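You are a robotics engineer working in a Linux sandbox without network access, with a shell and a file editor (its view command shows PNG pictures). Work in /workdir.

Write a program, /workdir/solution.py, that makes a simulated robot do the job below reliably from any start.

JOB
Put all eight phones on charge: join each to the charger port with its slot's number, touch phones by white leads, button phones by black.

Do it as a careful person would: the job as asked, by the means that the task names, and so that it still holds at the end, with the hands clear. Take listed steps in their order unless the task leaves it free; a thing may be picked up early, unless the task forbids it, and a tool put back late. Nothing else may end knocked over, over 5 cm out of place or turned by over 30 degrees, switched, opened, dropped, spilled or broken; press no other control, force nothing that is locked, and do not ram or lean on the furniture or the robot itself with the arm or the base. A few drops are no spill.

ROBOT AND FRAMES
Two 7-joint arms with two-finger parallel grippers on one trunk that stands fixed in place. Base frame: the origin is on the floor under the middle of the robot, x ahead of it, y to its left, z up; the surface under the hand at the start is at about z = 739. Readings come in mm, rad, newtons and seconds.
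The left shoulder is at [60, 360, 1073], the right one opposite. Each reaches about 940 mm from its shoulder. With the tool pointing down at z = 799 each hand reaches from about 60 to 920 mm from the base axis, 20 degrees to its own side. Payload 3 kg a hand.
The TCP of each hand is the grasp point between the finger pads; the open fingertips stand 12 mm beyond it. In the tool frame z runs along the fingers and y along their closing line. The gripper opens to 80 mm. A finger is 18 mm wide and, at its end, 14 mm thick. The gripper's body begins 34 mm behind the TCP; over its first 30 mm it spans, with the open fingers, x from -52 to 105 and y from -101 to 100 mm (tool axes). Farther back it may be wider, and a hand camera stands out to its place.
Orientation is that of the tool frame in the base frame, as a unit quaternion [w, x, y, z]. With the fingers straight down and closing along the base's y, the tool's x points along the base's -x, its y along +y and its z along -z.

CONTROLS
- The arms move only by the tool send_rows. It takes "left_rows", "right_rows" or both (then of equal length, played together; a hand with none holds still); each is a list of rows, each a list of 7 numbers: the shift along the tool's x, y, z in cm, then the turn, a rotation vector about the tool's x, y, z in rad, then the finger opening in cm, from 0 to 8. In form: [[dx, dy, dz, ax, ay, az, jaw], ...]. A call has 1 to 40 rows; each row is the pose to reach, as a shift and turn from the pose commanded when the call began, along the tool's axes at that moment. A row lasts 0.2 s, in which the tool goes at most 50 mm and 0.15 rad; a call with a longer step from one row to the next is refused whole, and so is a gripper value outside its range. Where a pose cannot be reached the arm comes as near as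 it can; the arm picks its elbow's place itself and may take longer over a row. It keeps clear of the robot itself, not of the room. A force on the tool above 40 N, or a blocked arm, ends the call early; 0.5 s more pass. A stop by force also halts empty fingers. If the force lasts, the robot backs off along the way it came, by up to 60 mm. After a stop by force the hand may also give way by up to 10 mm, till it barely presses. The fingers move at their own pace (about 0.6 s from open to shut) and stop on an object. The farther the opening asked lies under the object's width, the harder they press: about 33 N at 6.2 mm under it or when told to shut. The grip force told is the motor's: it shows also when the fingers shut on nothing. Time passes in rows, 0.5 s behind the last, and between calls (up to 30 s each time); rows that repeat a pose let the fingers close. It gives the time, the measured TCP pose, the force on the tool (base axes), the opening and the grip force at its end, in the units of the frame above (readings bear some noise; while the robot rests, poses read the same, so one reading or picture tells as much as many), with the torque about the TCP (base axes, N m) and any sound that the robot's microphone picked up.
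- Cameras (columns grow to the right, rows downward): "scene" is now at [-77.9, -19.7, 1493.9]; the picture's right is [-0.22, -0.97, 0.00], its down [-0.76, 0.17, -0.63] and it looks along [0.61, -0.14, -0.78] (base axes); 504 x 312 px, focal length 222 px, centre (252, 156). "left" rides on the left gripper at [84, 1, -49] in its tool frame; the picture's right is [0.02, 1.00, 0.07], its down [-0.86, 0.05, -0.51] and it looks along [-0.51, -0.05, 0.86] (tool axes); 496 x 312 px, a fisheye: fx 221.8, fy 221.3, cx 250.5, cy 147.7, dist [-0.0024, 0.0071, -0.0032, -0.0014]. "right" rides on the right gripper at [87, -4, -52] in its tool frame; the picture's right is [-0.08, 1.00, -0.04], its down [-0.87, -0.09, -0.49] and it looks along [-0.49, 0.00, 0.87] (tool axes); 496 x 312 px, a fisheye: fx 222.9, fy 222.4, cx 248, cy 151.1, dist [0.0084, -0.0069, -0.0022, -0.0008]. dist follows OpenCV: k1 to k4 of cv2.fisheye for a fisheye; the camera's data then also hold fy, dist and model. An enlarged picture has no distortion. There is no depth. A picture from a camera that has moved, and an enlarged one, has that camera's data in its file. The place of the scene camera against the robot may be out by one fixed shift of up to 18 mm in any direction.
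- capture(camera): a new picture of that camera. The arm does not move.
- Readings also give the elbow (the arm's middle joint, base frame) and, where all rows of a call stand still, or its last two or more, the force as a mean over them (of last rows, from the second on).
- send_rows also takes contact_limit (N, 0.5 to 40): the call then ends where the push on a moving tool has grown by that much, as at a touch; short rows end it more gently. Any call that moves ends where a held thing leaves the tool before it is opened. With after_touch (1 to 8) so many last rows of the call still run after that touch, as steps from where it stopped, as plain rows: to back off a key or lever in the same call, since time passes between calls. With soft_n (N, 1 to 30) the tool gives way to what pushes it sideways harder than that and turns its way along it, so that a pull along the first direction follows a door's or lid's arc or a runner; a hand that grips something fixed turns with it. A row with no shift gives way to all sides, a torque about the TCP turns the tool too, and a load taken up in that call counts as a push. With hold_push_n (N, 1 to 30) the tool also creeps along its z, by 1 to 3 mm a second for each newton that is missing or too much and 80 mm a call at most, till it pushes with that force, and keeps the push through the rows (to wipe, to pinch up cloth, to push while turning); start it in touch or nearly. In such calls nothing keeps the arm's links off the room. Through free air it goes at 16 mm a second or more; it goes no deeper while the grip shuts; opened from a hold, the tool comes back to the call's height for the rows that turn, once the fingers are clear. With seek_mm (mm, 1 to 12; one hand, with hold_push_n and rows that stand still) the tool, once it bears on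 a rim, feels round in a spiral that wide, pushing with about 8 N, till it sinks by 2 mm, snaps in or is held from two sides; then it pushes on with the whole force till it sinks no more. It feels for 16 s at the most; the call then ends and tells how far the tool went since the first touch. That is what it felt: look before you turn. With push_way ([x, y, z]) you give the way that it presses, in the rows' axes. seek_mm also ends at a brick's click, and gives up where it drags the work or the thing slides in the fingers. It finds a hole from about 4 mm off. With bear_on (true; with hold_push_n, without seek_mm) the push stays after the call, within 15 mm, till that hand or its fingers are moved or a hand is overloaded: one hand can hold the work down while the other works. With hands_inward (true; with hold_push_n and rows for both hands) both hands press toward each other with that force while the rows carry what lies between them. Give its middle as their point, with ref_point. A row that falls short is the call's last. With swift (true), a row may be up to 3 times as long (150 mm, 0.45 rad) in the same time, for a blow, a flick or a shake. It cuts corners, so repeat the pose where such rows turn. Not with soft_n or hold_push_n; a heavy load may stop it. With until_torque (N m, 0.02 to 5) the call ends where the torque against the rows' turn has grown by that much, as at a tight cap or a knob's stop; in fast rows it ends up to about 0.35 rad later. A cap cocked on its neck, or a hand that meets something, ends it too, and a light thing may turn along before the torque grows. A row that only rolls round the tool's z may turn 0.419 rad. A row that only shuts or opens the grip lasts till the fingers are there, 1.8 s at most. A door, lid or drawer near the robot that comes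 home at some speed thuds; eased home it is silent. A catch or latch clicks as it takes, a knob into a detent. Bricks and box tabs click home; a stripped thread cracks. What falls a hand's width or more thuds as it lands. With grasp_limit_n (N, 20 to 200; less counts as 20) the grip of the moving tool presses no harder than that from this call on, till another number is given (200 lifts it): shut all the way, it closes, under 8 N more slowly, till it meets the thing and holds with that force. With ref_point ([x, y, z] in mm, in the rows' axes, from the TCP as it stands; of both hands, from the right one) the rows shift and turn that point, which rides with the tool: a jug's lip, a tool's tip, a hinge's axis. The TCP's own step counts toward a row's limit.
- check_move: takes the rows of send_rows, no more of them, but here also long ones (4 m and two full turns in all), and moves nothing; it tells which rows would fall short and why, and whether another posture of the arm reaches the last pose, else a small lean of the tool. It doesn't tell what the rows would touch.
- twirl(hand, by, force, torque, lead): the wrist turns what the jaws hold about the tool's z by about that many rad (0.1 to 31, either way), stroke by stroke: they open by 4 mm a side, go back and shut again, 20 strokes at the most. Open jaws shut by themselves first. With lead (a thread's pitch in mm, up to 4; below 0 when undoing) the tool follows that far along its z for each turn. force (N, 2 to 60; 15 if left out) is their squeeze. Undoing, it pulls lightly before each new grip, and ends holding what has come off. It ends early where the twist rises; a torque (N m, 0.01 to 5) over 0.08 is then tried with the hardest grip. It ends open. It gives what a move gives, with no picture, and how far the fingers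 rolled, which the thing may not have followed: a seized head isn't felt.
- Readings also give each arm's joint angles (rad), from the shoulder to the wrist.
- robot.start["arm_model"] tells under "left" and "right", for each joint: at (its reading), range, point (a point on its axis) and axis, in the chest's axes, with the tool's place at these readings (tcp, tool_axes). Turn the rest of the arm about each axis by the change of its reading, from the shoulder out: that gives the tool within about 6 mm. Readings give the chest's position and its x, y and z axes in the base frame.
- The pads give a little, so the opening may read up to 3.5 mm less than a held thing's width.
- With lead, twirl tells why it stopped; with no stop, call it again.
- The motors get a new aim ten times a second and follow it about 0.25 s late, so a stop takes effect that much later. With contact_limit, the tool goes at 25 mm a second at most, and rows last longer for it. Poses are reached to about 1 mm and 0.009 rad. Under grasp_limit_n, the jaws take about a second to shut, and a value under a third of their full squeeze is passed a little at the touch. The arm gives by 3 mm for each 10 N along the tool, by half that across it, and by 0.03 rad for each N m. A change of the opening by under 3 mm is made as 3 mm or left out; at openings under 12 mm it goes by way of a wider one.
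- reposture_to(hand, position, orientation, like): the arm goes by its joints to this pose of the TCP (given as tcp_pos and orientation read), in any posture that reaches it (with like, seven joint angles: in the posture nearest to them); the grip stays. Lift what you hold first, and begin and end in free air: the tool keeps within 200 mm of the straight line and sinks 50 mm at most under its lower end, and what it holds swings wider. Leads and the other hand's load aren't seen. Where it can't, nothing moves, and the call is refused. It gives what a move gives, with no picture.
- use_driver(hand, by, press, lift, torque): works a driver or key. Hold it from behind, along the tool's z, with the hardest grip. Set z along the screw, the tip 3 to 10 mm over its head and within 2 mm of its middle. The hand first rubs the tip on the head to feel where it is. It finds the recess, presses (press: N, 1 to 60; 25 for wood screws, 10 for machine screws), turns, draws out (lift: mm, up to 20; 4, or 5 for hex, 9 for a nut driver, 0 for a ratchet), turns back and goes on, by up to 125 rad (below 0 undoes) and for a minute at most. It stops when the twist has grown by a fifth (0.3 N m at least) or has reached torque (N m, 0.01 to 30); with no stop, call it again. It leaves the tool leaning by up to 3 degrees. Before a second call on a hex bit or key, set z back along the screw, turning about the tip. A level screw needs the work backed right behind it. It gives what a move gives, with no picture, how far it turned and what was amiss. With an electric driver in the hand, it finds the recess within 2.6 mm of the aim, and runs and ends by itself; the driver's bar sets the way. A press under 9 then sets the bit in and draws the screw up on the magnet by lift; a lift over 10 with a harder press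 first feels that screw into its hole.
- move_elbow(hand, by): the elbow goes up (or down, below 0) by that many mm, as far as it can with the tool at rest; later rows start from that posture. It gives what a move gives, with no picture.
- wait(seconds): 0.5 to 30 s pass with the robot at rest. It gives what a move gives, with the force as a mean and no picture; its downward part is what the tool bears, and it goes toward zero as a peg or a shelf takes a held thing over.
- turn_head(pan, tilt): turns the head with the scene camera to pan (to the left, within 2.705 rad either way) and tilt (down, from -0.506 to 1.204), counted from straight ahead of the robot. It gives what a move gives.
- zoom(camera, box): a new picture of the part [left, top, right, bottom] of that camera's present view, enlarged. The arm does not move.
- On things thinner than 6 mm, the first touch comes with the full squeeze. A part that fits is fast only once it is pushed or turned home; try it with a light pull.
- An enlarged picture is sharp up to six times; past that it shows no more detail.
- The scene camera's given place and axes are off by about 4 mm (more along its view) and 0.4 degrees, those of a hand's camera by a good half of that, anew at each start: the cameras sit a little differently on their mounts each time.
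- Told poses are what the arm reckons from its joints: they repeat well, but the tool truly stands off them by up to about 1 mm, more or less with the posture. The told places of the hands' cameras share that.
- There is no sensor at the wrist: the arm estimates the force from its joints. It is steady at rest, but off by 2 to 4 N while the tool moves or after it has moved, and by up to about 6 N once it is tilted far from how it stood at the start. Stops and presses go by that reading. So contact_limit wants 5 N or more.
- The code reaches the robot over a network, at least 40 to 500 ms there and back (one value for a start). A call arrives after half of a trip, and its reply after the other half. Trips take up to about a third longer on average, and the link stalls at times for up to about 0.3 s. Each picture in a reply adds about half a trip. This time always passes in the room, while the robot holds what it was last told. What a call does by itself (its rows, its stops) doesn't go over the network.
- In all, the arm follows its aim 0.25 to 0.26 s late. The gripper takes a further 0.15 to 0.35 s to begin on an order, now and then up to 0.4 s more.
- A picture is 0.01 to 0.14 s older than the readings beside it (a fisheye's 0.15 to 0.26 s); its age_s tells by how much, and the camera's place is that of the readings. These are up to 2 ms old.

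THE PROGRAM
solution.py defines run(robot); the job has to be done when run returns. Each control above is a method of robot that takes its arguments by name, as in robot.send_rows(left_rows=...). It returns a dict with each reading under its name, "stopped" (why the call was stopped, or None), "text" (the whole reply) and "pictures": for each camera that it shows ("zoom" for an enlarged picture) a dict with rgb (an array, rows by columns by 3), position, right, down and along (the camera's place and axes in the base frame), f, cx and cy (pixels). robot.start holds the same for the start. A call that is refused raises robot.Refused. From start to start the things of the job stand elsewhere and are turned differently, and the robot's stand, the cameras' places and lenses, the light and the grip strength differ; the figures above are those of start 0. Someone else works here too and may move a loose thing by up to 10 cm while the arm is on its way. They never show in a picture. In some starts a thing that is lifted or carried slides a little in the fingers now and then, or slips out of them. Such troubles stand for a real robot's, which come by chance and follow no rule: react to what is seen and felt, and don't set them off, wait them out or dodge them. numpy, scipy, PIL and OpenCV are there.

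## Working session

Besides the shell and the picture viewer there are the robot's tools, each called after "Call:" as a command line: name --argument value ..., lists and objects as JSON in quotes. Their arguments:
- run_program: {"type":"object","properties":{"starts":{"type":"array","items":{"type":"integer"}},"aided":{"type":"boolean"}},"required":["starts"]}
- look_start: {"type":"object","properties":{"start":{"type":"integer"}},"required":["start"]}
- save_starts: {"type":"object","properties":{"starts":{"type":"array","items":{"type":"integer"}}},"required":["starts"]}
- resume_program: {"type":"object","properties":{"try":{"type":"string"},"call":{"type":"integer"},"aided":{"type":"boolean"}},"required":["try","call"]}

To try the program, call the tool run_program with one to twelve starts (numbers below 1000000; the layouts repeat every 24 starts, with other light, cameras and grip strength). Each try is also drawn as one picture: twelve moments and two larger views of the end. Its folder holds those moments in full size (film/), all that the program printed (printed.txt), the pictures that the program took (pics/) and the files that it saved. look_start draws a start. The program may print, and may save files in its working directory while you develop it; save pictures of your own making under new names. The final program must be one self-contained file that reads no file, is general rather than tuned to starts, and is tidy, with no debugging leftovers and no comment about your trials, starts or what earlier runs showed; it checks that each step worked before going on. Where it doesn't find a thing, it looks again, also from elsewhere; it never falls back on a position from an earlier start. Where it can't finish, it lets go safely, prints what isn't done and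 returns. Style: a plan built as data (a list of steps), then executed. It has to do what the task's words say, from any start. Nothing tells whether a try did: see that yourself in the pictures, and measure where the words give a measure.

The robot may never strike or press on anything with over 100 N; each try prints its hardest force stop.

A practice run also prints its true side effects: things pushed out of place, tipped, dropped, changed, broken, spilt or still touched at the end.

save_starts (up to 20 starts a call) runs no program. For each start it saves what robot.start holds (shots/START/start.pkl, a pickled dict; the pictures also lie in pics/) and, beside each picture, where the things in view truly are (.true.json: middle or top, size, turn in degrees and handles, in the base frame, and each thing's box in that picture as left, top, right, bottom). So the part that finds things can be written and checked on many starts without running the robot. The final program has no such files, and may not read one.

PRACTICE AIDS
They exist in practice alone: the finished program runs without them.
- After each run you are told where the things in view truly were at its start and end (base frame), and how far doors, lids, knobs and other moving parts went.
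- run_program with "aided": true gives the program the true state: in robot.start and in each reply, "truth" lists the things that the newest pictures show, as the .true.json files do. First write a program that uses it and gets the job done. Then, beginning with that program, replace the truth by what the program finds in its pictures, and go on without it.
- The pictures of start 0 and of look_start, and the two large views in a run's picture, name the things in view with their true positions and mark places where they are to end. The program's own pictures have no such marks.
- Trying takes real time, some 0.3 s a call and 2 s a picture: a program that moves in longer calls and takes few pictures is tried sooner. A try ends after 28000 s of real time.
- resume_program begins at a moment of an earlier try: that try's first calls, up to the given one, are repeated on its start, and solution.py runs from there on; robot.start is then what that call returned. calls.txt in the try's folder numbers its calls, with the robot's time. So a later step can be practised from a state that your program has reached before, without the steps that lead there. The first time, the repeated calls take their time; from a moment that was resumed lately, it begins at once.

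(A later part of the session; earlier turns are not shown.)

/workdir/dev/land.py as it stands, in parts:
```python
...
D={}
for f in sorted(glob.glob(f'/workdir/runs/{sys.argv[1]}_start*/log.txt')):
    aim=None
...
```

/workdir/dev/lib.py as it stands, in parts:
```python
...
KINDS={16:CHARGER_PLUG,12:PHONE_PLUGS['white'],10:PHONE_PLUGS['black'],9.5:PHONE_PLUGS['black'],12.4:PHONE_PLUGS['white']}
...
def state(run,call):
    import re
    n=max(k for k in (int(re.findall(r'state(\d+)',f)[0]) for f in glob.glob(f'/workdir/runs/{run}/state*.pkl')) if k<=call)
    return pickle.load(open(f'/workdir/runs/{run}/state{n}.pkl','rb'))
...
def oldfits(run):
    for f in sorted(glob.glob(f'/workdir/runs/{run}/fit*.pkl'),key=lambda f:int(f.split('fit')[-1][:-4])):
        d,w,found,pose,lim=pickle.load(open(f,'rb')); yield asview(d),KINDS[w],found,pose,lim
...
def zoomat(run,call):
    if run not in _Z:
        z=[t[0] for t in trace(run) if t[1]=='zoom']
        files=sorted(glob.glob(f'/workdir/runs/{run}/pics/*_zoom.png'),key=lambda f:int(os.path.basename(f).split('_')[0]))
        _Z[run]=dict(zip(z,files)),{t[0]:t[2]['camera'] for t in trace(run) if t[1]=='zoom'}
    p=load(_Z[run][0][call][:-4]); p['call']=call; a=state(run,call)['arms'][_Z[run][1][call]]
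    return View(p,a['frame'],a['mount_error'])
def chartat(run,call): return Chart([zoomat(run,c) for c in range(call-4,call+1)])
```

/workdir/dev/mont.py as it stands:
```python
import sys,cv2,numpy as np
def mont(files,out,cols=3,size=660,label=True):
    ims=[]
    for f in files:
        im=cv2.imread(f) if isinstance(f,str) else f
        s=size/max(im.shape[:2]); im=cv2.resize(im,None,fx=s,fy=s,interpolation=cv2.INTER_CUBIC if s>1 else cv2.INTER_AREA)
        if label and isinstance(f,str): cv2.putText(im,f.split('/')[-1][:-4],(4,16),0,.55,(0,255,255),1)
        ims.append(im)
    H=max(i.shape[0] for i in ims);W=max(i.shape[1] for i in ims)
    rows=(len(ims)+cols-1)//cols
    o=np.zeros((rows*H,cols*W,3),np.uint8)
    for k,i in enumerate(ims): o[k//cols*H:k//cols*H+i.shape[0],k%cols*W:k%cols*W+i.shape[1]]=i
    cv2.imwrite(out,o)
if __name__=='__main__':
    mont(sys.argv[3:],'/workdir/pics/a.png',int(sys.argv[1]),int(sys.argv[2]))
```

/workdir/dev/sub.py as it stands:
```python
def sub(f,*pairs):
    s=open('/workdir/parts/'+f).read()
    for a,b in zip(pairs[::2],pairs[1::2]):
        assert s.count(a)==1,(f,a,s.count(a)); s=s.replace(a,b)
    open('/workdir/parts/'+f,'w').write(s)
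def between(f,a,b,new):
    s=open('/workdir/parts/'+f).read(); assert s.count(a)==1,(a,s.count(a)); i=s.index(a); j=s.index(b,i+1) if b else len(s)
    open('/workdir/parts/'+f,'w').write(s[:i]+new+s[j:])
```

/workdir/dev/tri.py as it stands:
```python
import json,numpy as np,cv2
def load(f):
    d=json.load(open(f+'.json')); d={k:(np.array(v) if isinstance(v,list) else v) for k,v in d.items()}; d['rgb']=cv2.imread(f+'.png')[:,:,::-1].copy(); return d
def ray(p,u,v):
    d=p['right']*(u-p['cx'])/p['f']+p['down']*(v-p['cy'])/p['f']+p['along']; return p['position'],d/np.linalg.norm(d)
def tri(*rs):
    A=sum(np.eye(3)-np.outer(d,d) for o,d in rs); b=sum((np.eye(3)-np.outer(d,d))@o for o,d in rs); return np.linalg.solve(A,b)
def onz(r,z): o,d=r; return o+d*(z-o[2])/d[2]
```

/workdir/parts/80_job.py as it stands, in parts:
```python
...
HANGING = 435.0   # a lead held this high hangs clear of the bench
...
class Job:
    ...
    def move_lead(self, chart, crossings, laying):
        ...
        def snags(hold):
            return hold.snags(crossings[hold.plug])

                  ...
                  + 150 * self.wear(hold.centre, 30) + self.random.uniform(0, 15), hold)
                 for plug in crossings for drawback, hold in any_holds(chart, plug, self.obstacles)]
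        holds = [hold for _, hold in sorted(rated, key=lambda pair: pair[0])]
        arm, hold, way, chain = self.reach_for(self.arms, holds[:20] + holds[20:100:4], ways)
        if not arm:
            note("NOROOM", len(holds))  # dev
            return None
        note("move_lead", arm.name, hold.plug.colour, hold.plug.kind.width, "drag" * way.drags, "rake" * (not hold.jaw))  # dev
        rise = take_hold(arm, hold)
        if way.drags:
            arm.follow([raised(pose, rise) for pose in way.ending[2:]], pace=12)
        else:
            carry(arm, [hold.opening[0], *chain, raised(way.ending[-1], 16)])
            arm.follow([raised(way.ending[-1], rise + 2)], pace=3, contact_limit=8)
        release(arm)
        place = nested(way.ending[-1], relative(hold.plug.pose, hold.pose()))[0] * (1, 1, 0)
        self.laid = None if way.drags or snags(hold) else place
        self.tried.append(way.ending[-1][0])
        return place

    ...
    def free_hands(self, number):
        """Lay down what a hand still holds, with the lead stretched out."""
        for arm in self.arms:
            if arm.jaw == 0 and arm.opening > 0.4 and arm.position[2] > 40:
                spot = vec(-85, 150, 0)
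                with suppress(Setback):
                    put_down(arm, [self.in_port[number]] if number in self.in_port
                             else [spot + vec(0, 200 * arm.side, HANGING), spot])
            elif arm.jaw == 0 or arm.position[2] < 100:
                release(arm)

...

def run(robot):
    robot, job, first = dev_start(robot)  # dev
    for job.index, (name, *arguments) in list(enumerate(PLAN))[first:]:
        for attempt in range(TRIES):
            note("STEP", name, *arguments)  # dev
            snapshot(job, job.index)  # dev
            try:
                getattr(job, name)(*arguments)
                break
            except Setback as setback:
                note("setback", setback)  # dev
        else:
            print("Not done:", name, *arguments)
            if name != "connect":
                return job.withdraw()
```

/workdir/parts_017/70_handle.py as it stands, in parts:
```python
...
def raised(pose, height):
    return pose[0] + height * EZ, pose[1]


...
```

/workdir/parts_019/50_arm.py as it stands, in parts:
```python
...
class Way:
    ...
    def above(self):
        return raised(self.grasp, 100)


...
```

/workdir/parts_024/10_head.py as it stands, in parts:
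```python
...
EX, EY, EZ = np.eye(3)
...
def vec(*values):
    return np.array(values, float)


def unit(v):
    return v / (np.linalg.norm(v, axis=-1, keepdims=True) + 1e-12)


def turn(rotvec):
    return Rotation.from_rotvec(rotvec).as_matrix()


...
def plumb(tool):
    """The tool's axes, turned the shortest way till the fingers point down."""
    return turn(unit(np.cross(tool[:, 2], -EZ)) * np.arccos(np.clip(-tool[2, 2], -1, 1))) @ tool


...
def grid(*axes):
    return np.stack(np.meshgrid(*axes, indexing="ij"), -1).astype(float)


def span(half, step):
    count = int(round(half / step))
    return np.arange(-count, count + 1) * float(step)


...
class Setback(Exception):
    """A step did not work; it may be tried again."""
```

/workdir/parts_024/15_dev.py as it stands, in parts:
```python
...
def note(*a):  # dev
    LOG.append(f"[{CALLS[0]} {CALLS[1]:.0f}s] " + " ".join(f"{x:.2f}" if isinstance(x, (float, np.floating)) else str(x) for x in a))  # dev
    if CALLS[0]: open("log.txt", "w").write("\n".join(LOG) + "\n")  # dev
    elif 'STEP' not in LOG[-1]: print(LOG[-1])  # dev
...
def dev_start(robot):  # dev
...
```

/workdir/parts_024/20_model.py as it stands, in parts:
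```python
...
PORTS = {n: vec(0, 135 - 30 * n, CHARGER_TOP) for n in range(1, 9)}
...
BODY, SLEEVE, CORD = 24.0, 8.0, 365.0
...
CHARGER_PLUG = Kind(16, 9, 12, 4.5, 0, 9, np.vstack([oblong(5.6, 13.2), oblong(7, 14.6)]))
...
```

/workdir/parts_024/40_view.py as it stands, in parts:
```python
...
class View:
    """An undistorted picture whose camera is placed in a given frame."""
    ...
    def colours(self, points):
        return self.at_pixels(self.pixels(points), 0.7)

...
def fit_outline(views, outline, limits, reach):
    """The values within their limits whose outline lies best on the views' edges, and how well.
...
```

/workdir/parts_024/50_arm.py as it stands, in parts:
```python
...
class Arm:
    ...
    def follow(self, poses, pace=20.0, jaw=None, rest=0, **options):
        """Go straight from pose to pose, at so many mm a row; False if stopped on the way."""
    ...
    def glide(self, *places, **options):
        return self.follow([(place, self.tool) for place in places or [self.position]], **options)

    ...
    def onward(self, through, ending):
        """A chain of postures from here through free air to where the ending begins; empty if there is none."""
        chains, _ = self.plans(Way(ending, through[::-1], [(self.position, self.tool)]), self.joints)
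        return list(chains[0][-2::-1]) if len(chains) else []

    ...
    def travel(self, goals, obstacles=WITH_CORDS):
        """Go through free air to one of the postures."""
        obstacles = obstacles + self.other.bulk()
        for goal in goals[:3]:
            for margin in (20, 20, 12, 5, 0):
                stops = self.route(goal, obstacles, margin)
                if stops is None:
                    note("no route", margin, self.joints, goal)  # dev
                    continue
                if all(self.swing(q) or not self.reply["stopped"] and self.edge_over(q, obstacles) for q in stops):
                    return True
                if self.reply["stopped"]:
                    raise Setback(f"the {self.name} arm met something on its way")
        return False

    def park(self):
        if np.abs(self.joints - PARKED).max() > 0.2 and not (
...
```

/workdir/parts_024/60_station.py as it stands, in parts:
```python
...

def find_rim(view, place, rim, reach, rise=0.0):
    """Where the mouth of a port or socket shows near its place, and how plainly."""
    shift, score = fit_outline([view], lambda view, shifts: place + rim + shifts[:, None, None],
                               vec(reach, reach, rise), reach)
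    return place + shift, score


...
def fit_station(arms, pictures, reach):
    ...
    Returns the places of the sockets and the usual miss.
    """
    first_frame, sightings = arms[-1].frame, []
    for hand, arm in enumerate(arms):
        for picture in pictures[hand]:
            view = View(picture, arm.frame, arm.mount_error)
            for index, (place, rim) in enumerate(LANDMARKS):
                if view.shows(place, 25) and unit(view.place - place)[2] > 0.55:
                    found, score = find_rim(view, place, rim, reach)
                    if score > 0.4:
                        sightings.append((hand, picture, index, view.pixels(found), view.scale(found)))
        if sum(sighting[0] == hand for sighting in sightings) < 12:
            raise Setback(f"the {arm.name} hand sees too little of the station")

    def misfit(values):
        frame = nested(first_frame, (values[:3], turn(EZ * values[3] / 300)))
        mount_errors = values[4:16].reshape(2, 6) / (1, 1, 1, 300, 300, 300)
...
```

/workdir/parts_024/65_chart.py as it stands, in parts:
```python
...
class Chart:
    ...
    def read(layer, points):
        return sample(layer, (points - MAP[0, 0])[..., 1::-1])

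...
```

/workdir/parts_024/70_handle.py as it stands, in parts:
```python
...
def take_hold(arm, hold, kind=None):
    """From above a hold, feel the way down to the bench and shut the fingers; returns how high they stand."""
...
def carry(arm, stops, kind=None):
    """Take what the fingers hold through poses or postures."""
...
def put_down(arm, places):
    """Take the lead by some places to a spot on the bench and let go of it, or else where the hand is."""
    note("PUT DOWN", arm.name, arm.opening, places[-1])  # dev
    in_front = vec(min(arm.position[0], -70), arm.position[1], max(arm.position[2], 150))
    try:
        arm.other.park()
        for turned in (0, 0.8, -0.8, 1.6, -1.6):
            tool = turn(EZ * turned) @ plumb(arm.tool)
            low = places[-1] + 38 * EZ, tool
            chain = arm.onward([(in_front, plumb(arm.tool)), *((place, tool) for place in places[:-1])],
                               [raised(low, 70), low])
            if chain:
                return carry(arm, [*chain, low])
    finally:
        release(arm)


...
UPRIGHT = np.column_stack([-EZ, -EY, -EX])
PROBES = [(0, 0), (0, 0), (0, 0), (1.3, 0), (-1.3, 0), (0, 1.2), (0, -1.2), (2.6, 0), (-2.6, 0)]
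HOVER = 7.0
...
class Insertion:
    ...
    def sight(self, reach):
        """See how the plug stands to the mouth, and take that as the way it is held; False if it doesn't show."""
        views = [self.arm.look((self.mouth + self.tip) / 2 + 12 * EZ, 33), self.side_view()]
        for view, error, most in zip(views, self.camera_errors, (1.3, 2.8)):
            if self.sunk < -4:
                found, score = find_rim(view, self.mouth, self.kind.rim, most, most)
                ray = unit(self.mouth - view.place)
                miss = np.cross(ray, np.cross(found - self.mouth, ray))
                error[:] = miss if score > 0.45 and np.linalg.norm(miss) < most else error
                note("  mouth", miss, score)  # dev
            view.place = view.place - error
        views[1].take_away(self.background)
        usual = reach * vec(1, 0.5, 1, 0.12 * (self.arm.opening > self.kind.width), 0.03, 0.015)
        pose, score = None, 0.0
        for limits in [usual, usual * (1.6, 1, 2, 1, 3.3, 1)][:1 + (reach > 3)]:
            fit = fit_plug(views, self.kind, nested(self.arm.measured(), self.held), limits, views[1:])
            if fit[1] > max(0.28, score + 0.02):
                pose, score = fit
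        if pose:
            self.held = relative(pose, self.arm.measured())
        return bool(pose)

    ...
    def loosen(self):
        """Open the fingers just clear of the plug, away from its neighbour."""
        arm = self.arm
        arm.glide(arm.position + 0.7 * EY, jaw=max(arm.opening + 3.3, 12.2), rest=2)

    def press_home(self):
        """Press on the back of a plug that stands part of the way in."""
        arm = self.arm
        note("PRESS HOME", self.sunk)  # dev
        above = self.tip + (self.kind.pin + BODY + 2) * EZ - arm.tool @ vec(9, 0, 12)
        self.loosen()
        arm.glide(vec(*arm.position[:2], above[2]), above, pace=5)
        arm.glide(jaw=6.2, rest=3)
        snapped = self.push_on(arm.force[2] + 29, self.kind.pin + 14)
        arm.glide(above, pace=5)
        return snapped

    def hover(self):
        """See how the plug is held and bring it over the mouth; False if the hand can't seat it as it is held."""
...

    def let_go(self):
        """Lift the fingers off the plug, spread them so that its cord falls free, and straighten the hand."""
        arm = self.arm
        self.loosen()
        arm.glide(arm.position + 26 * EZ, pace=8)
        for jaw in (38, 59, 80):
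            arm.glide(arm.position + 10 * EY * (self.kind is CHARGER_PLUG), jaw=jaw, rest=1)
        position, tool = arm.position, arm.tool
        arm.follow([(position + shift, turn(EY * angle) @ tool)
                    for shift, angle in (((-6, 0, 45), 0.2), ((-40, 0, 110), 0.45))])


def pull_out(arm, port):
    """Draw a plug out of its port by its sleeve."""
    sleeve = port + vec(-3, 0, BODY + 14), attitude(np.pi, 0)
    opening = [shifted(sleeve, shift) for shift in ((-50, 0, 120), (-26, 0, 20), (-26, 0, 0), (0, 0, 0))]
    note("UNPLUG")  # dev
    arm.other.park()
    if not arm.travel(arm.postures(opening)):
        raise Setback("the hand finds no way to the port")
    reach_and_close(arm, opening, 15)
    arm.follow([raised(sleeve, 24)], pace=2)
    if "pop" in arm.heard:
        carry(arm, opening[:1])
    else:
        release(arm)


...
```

```bash
cd /workdir && cat dev/sv.py; python dev/sv.py 025 4 330 24 17:112,116 18:100,104 16:95 21:107 raw
```

```text
"""sv.py RUN COLS SIZE R start:call,...: sight pictures upright, with overlays"""
exec(open('/workdir/dev/lib.py').read())
def up(v,im,sc,pt,r,size):
    u=-v.axes[2,:2]; ang=np.degrees(np.arctan2(u[0],u[1])); c=(v.pixels(pt)+.5)*sc-.5
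    M=cv2.getRotationMatrix2D(tuple(c),-ang,size/(2*r*v.scale(pt)*sc)); M[:,2]+=size/2-c
    return 255*(cv2.warpAffine(im,M,(size,size),flags=cv2.INTER_LINEAR).clip(0,255)/255.)**.75
run,cols,size,r=sys.argv[1],int(sys.argv[2]),int(sys.argv[3]),float(sys.argv[4]); ims=[]; mode=sys.argv.pop() if ':' not in sys.argv[-1] else ''
for a in sys.argv[5:]:
    s,cs=a.split(':')
    for c in cs.split(','):
        n,d=pk(f'{run}_start{s}','fit',int(c)); *views,w,found,pose,lim=d; k=KINDS[w]
        if mode=='refit': found=fit_plug(views,k,pose,lim,views[1:])[0]
        for v in views:
            mid=found[0]+0*found[1][:,0]; sc=max(1,size/(2*r*v.scale(mid)))
            im=cv2.resize(v.picture['rgb'],None,fx=sc,fy=sc,interpolation=cv2.INTER_CUBIC) if mode=='raw' else plug_over(v,k,found,sc,v is views[0])
            ims.append(label(up(v,im,sc,mid,r,size),f'{s}:{n}'))
save(tile(ims,cols))
```

View /workdir/pics/a.png

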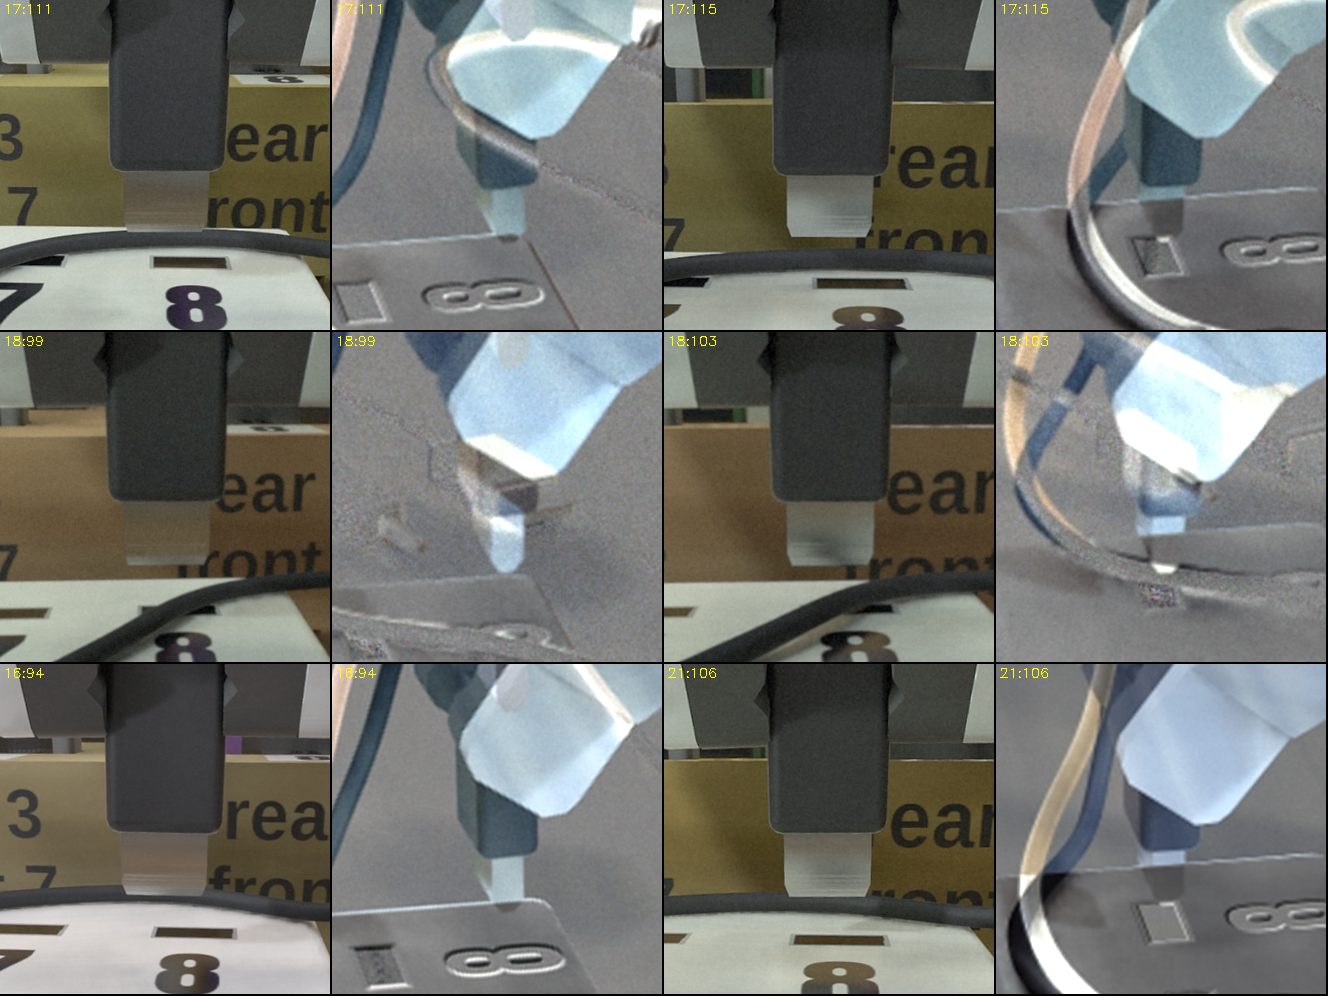

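```bash
cd /workdir && sed -n 80,200p dev/lib.py; cat > dev/t_mouth.py <<'E'
exec(open('/workdir/dev/lib.py').read())
import re
from multiprocessing import Pool
def rimfit(view,place,rim,lim):
    shift,score=fit_outline([view],lambda view,shifts: place+rim+shifts[:,None,None],lim,lim.max()); return place+shift,score
def hole(view,place,kind,lim):
    half=np.abs(kind.rim[0:8,0]).max(0) if not kind.pin_round else vec(2.2,2.2,0)
    grow=3 if kind is CHARGER_PLUG else 0.9
    pts=grid(span(half[0]+grow,0.3),span(half[1]+grow,0.3),[0]).reshape(-1,3)
    d=(np.hypot(*pts[:,:2].T)-2.2) if kind.pin_round else (np.abs(pts)-half)[:,:2].max(1)
    pts,d=pts[d<grow],d[d<grow]; pat=np.clip(d/0.3,-1,1); pat=unit(pat-pat.mean())
    sh=grid(span(lim[0],0.3),span(lim[1],0.15),[0]).reshape(-1,3)
    v=np.sqrt(view.colours(place+sh[:,None]+pts).mean(-1)); l=unit(v-v.mean(1,keepdims=True))@pat
    return place+sh[l.argmax()],l.max()
def work(run):
    out=[]
    fs=sorted(glob.glob(f'runs/{run}/fit*.pkl'),key=lambda f:int(re.findall(r'fit(\d+)',f)[0])); last=None
    for f in fs:
        c=int(re.findall(r'fit(\d+)',f)[0]); *views,w,found,pose,lim=pickle.load(open(f,'rb')); kind=KINDS[w]
        st=state(run,c); a=st['arms']['right']; view=View(views[0]['picture'],a['frame'],a['mount_error'])
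        places=PORTS if w==16 else st['job']['sockets']; n=min(places,key=lambda n:np.linalg.norm(places[n]-found[0])); mouth=places[n]
        if found[0][2]-kind.pin-mouth[2]<4: continue
        ray=unit(mouth-view.place); m=lambda p: np.cross(ray,np.cross(p-mouth,ray))
        r=[rimfit(view,mouth,kind.rim,vec(0,3,2)),hole(view,mouth,kind,(6,3.5))]
        if last!=(w,n): out.append(f'\n{run[9:]}:{c} {w:.0f}#{n}'); k=0
        last=(w,n); k+=1
        if k<4: out.append('| '+' '.join(f'{m(p)[1]:.1f},{m(p)[2]:.1f}({s*100:.0f})' for p,s in r))
    return ' '.join(out)
runs=[r.split('/')[1] for r in sorted(glob.glob(f'runs/{sys.argv[1]}_start*'))]
with Pool(4) as p: print(''.join(p.map(work,runs)))
E
nproc; time python dev/t_mouth.py 025
```

```text
    e=plug_edges(kind,((v.place-pose[0])@pose[1])[None])[0]@pose[1].T+pose[0]; return overlay(v,e,s)
def oldfits(run):
    for f in sorted(glob.glob(f'/workdir/runs/{run}/fit*.pkl'),key=lambda f:int(f.split('fit')[-1][:-4])):
        d,w,found,pose,lim=pickle.load(open(f,'rb')); yield asview(d),KINDS[w],found,pose,lim
import re
def pk(run,name,call):
    n=max(k for k in (int(re.findall(name+r'(\d+)',f)[0]) for f in glob.glob(f'/workdir/runs/{run}/{name}*.pkl')) if k<=call)
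    return n,[asview(t) if isinstance(t,dict) else t for t in pickle.load(open(f'/workdir/runs/{run}/{name}{n}.pkl','rb'))]
def crop(im,v,point,r,size=240,s=1,g=0.7):
    c=(v.pixels(point)+.5)*s-.5; k=size/(2*r*v.scale(point)*s)
    return 255*(cv2.warpAffine(im,np.array([[k,0,size/2-k*c[0]],[0,k,size/2-k*c[1]]]),(size,size),flags=cv2.INTER_LINEAR)/255.)**g
def label(im,t):
    im=np.ascontiguousarray(im.clip(0,255).astype(np.uint8)); cv2.putText(im,t,(3,13),0,.45,(255,255,0),1); return im
def plug_over(v,kind,pose,s=1,whole=True):
    e=plug_edges(kind,((v.place-pose[0])@pose[1])[None],whole)[0]@pose[1].T+pose[0]; return overlay(v,e,s)
_Z={}
def zoomat(run,call):
    if run not in _Z:
        z=[t[0] for t in trace(run) if t[1]=='zoom']
        files=sorted(glob.glob(f'/workdir/runs/{run}/pics/*_zoom.png'),key=lambda f:int(os.path.basename(f).split('_')[0]))
        _Z[run]=dict(zip(z,files)),{t[0]:t[2]['camera'] for t in trace(run) if t[1]=='zoom'}
    p=load(_Z[run][0][call][:-4]); p['call']=call; a=state(run,call)['arms'][_Z[run][1][call]]
    return View(p,a['frame'],a['mount_error'])
def chartat(run,call): return Chart([zoomat(run,c) for c in range(call-4,call+1)])
2

14:101 16#8 | -0.4,1.0(73) -0.5,1.1(96) | -0.2,1.1(69) -0.0,1.1(95) | -0.3,0.9(70) -0.4,0.9(73) 
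14:309 10#8 | -0.4,0.9(69) -0.4,0.9(98) | -0.8,1.2(69) -0.9,1.3(97)
16:94 16#8 | -1.2,1.3(74) -1.2,1.3(95) | -1.2,1.6(71) -1.2,1.4(79)
17:111 16#8 | -2.5,-0.3(72) -2.6,-0.3(98) | -2.7,-0.4(71) -2.6,-0.4(98) | -2.5,-0.5(71) -2.4,-0.5(98) 
17:528 10#8 | -1.8,-0.7(68) -2.0,-0.7(80) | -1.3,-0.9(70) -1.4,-0.8(88)
18:99 16#8 | 0.5,0.2(51) 0.3,0.2(58) | 1.1,0.2(48) 0.5,0.3(56) | 1.2,0.7(44) 0.5,0.2(48) 
18:194 10#8 | 0.0,0.2(62) 0.0,0.2(94) | 0.1,0.1(61) 0.0,0.1(91) 
18:285 16#7 | 0.2,0.1(68) 0.2,0.1(97) | 0.1,0.3(63) 0.3,0.3(94) | 0.3,0.3(68) 0.3,0.3(96) 
18:482 10#7 | -0.2,0.4(58) -0.1,0.4(93) | 0.2,0.4(60) 0.2,0.2(86)
19:108 16#8 | 0.0,0.3(74) -0.0,0.4(98) | 0.2,0.2(73) 0.3,0.2(97) 
19:187 10#8 | -0.3,0.6(70) -0.4,0.7(97) | -0.3,0.5(71) -0.3,0.6(95) 
19:274 16#7 | 0.2,0.5(72) 0.1,0.6(97) | 0.4,0.1(68) 0.4,0.1(94)
2:105 16#8 | 0.7,-1.1(69) 0.7,-1.1(98) | 0.5,-0.7(63) 0.5,-0.7(97) | 0.7,-2.0(68) 0.6,-1.7(89)
21:102 16#8 | -0.0,0.5(74) -0.1,0.5(97) | 0.9,0.3(72) 0.9,0.4(97) | -0.3,0.4(70) -0.4,0.4(71)
22:112 16#8 | -0.2,0.6(68) -0.2,0.6(98) | -0.3,0.2(67) -0.2,0.2(95) | -0.5,0.2(69) -0.6,0.3(98)
23:99 16#8 | -0.3,0.9(70) -0.3,0.9(96) | -0.5,0.5(68) -0.5,0.5(96) 
23:177 10#8 | -0.5,0.3(67) -0.5,0.3(92) | -0.4,0.1(66) -0.3,0.1(92) 
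23:300 16#7 | -0.9,0.1(67) -0.9,0.2(97) | -0.7,0.5(63) -0.8,0.5(96) 
23:372 10#7 | 0.3,0.4(58) 0.3,0.3(96) | 0.1,-0.2(66) 0.1,-0.4(87)
8:110 16#8 | -0.1,0.3(65) -0.1,0.3(77) | 0.1,0.1(64) 0.0,0.1(80) 
8:185 10#8 | 0.4,0.3(64) 0.5,0.3(94) | -0.2,0.0(65) -0.1,0.0(93) 
8:272 16#7 | 0.4,-0.0(68) 0.3,-0.0(96) | 0.3,0.1(65) 0.3,-0.0(91) | 1.0,-0.4(66) 1.0,-0.3(97) 
8:587 10#7 | 0.8,0.4(58) 0.9,0.3(95) | 0.3,0.0(58) 0.3,-0.0(95)
real	0m18.884s
user	0m28.474s
sys	0m5.748s
```

```bash
cd /workdir && cat > /tmp/e.py <<'E'
exec(open('/workdir/dev/sub.py').read())
sub('60_station.py','''def find_rim(view, place, rim, reach, rise=0.0):
    """Where the mouth of a port or socket shows near its place, and how plainly."""
    shift, score = fit_outline([view], lambda view, shifts: place + rim + shifts[:, None, None],
                               vec(reach, reach, rise), reach)
''','''def find_rim(view, place, rim, limits):
    """Where the mouth of a port or socket shows near its place, and how plainly."""
    shift, score = fit_outline([view], lambda view, shifts: place + rim + shifts[:, None, None], limits, limits.max())
''','find_rim(view, place, rim, reach)','find_rim(view, place, rim, vec(reach, reach, 0))')
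sub('70_handle.py','''        for view, error, most in zip(views, self.camera_errors, (1.3, 2.8)):
            if self.sunk < -4:
                found, score = find_rim(view, self.mouth, self.kind.rim, most, most)
                ray = unit(self.mouth - view.place)
                miss = np.cross(ray, np.cross(found - self.mouth, ray))
                error[:] = miss if score > 0.45 and np.linalg.norm(miss) < most else error
                note("  mouth", miss, score)  # dev
''','''        for view, error, limits in zip(views, self.camera_errors, (vec(0, 3.3, 2), vec(2.8, 0, 2.5))):
            if self.sunk < -4:
                found, score = find_rim(view, self.mouth, self.kind.rim, limits)
                ray = unit(self.mouth - view.place)
                error[:] = np.cross(ray, np.cross(found - self.mouth, ray)) if score > 0.5 else error
                note("  mouth", error, score)  # dev
''',
'PROBES = [(0, 0), (0, 0), (0, 0), (1.3, 0), (-1.3, 0), (0, 1.2), (0, -1.2), (2.6, 0), (-2.6, 0)]',
'PROBES = [(0, 0), (0, 0), (0, 0), (1.3, 0), (-1.3, 0), (0, 1.3), (0, -1.3), (2.6, 0), (-2.6, 0)]',
'''        arm.glide(above, pace=5)
        return snapped
''','''        arm.glide(above, pace=5)
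        arm.glide(above - 22 * EX, vec(above[0] - 22, above[1], height), pace=8, jaw=14)
        return snapped
''','''        above = self.tip + (self.kind.pin + BODY + 2) * EZ - arm.tool @ vec(9, 0, 12)
''','''        height, above = arm.position[2], self.tip + (self.kind.pin + BODY + 2) * EZ - arm.tool @ vec(9, 0, 12)
''')
between('70_handle.py','    def let_go(self):','def pull_out','''    def let_go(self):
        """Draw the fingers back off the plug, let its cord fall free, and straighten the hand on the way up."""
        arm, in_charger = self.arm, self.kind is CHARGER_PLUG
        if not arm.jaw:
            self.loosen()
            arm.glide(arm.position + (vec(-30, 0, 4) if in_charger else vec(-20, 0, 2)), pace=8)
        for jaw in (38, 59, 80) if in_charger else ():
            arm.glide(arm.position + 12 * EY, jaw=jaw, rest=1)
        position, tool = arm.position, arm.tool
        arm.follow([(position + shift, turn(EY * angle) @ tool)
                    for shift, angle in (((-12, 4, 45), 0.1), ((-26, 10, 128), 0.4))])


''')
sub('70_handle.py','''            chain = arm.onward([(in_front, plumb(arm.tool)), *((place, tool) for place in places[:-1])],
                               [raised(low, 70), low])
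            if chain:
                return carry(arm, [*chain, low])
''','''            chain = arm.onward([(in_front, plumb(arm.tool)), *((place, tool) for place in places[:-1])],
                               [raised(low, 70), low])
            if chain:
                carry(arm, [*chain, raised(low, 30)])
                return arm.follow([low], pace=3, contact_limit=6)
''')
sub('80_job.py','''        rise = take_hold(arm, hold)
''','''        on_top = not way.drags and not snags(hold)
        rise = take_hold(arm, hold)
''','self.laid = None if way.drags or snags(hold) else place','self.laid = place if on_top else None',
'''                spot = vec(-85, 150, 0)
                with suppress(Setback):
                    put_down(arm, [self.in_port[number]] if number in self.in_port
                             else [spot + vec(0, 200 * arm.side, HANGING), spot])
''','''                spot = vec(-85, 120, 0)
                stretched = [spot + vec(0, 210 * arm.side, height) for height in (HANGING, HANGING - 100)] + [spot]
                with suppress(Setback):
                    put_down(arm, [self.in_port[number]] if number in self.in_port else stretched)
''','''def run(robot):
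    robot, job, first = dev_start(robot)  # dev
''','''def run(robot):  # dev
    try: run_(robot)  # dev
    except Exception: import traceback; note("CRASH"); print(traceback.format_exc()[-700:])  # dev
def run_(robot):
    robot, job, first = dev_start(robot)  # dev
''')
sub('50_arm.py','''                if self.reply["stopped"]:
                    raise Setback(f"the {self.name} arm met something on its way")
''','''                if self.reply["stopped"]:
                    raise Setback(f"the {self.name} arm met something on its way")
                if margin < 20:
                    break
''')
E
python /tmp/e.py && python dev/mk.py && cat dev/chk.py | head -20; python dev/chk.py; python dev/lg.py 025 20 195 245 | cut -c1-200
```

```text
import ast,builtins
src=open('/workdir/solution.py').read(); t=ast.parse(src)
names={n.id for n in ast.walk(t) if isinstance(n,ast.Name) and isinstance(n.ctx,ast.Load)}
defs={n.id for n in ast.walk(t) if isinstance(n,ast.Name) and not isinstance(n.ctx,ast.Load)}|{n.name for n in ast.walk(t) if isinstance(n,(ast.FunctionDef,ast.ClassDef,ast.ExceptHandler))}|{a.arg for a in ast.walk(t) if isinstance(a,ast.arg)}|{(a.asname or a.name) for a in ast.walk(t) if isinstance(a,ast.alias)}
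attrs={n.attr for n in ast.walk(t) if isinstance(n,ast.Attribute)}
print('undefined',names-defs-set(dir(builtins)),'unused',defs-names-attrs)
undefined set() unused {None, 'clear_view', 'time', 'connect', '_', '__init__', '__getattr__'}
201 REFUSED reposture_to it found no way there; nothing moved
201 from right [1.8 -1.0 -1.3 2.7 -1.1 1.2 0.78] to [1.7 -1.1 -1.3 2.8 -1.5 1.1 1.2] [-48 -54 180]
203 REFUSED reposture_to it found no way there; nothing moved
203 from right [1.6 -0.69 -1.2 2.8 -1.4 0.71 1.2] to [1.7 -1.1 -1.4 2.9 -2.0 1.1 1.7] [-27 -75 159]
206 SHORT clock: 329
206 SETBACK the hand was stopped with the lead
206 PUT DOWN right 15 [-85 150 0.]
207 REFUSED reposture_to it found no way there; nothing moved
207 from right [1.4 -0.39 -1.1 2.8 -1.9 0.53 2.0] to [1.5 -0.62 -1.2 2.8 -1.4 0.68 1.5] [-49 -75 159]
221 setback the hand was stopped with the lead
221 STEP connect 8
230 identify black 9.5 0.97 is 9.5 0.40 0.48 [-63 97 7.9] [106 -7.1 -3.4]
231 identify black 16 0.82 is 16 0.07 0.06 [-100 7.5 6.3] [95 0.9 15]
232 identify black 16 0.77 is 16 0.32 0.31 [-42 43 7.0] [96 -2.6 -0.36]
233 identify black 16 0.73 is 16 0.32 0.29 [-152 -103 3.4] [-119 15 -3.2]
233 plugs [(9.5, -63, 97, 106, -3, 0.97)]
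240 identify black 9.5 0.95 is 9.5 0.42 0.56 [-63 95 5.9] [110 2.8 -33]
241 identify black 16 0.85 is 9.5 0.08 0.09 [-141 223 6.9] [89 -2.0 20]
242 identify black 16 0.81 is 16 0.33 0.33 [-53 -96 5.6] [-109 3.8 57]
243 identify black 16 0.79 is 16 0.07 0.06 [-98 -12 6.5] [-86 -0.14 -40]
243 plugs [(9.5, -63, 95, 110, -33, 0.95)]
243 NOROOM 0
```

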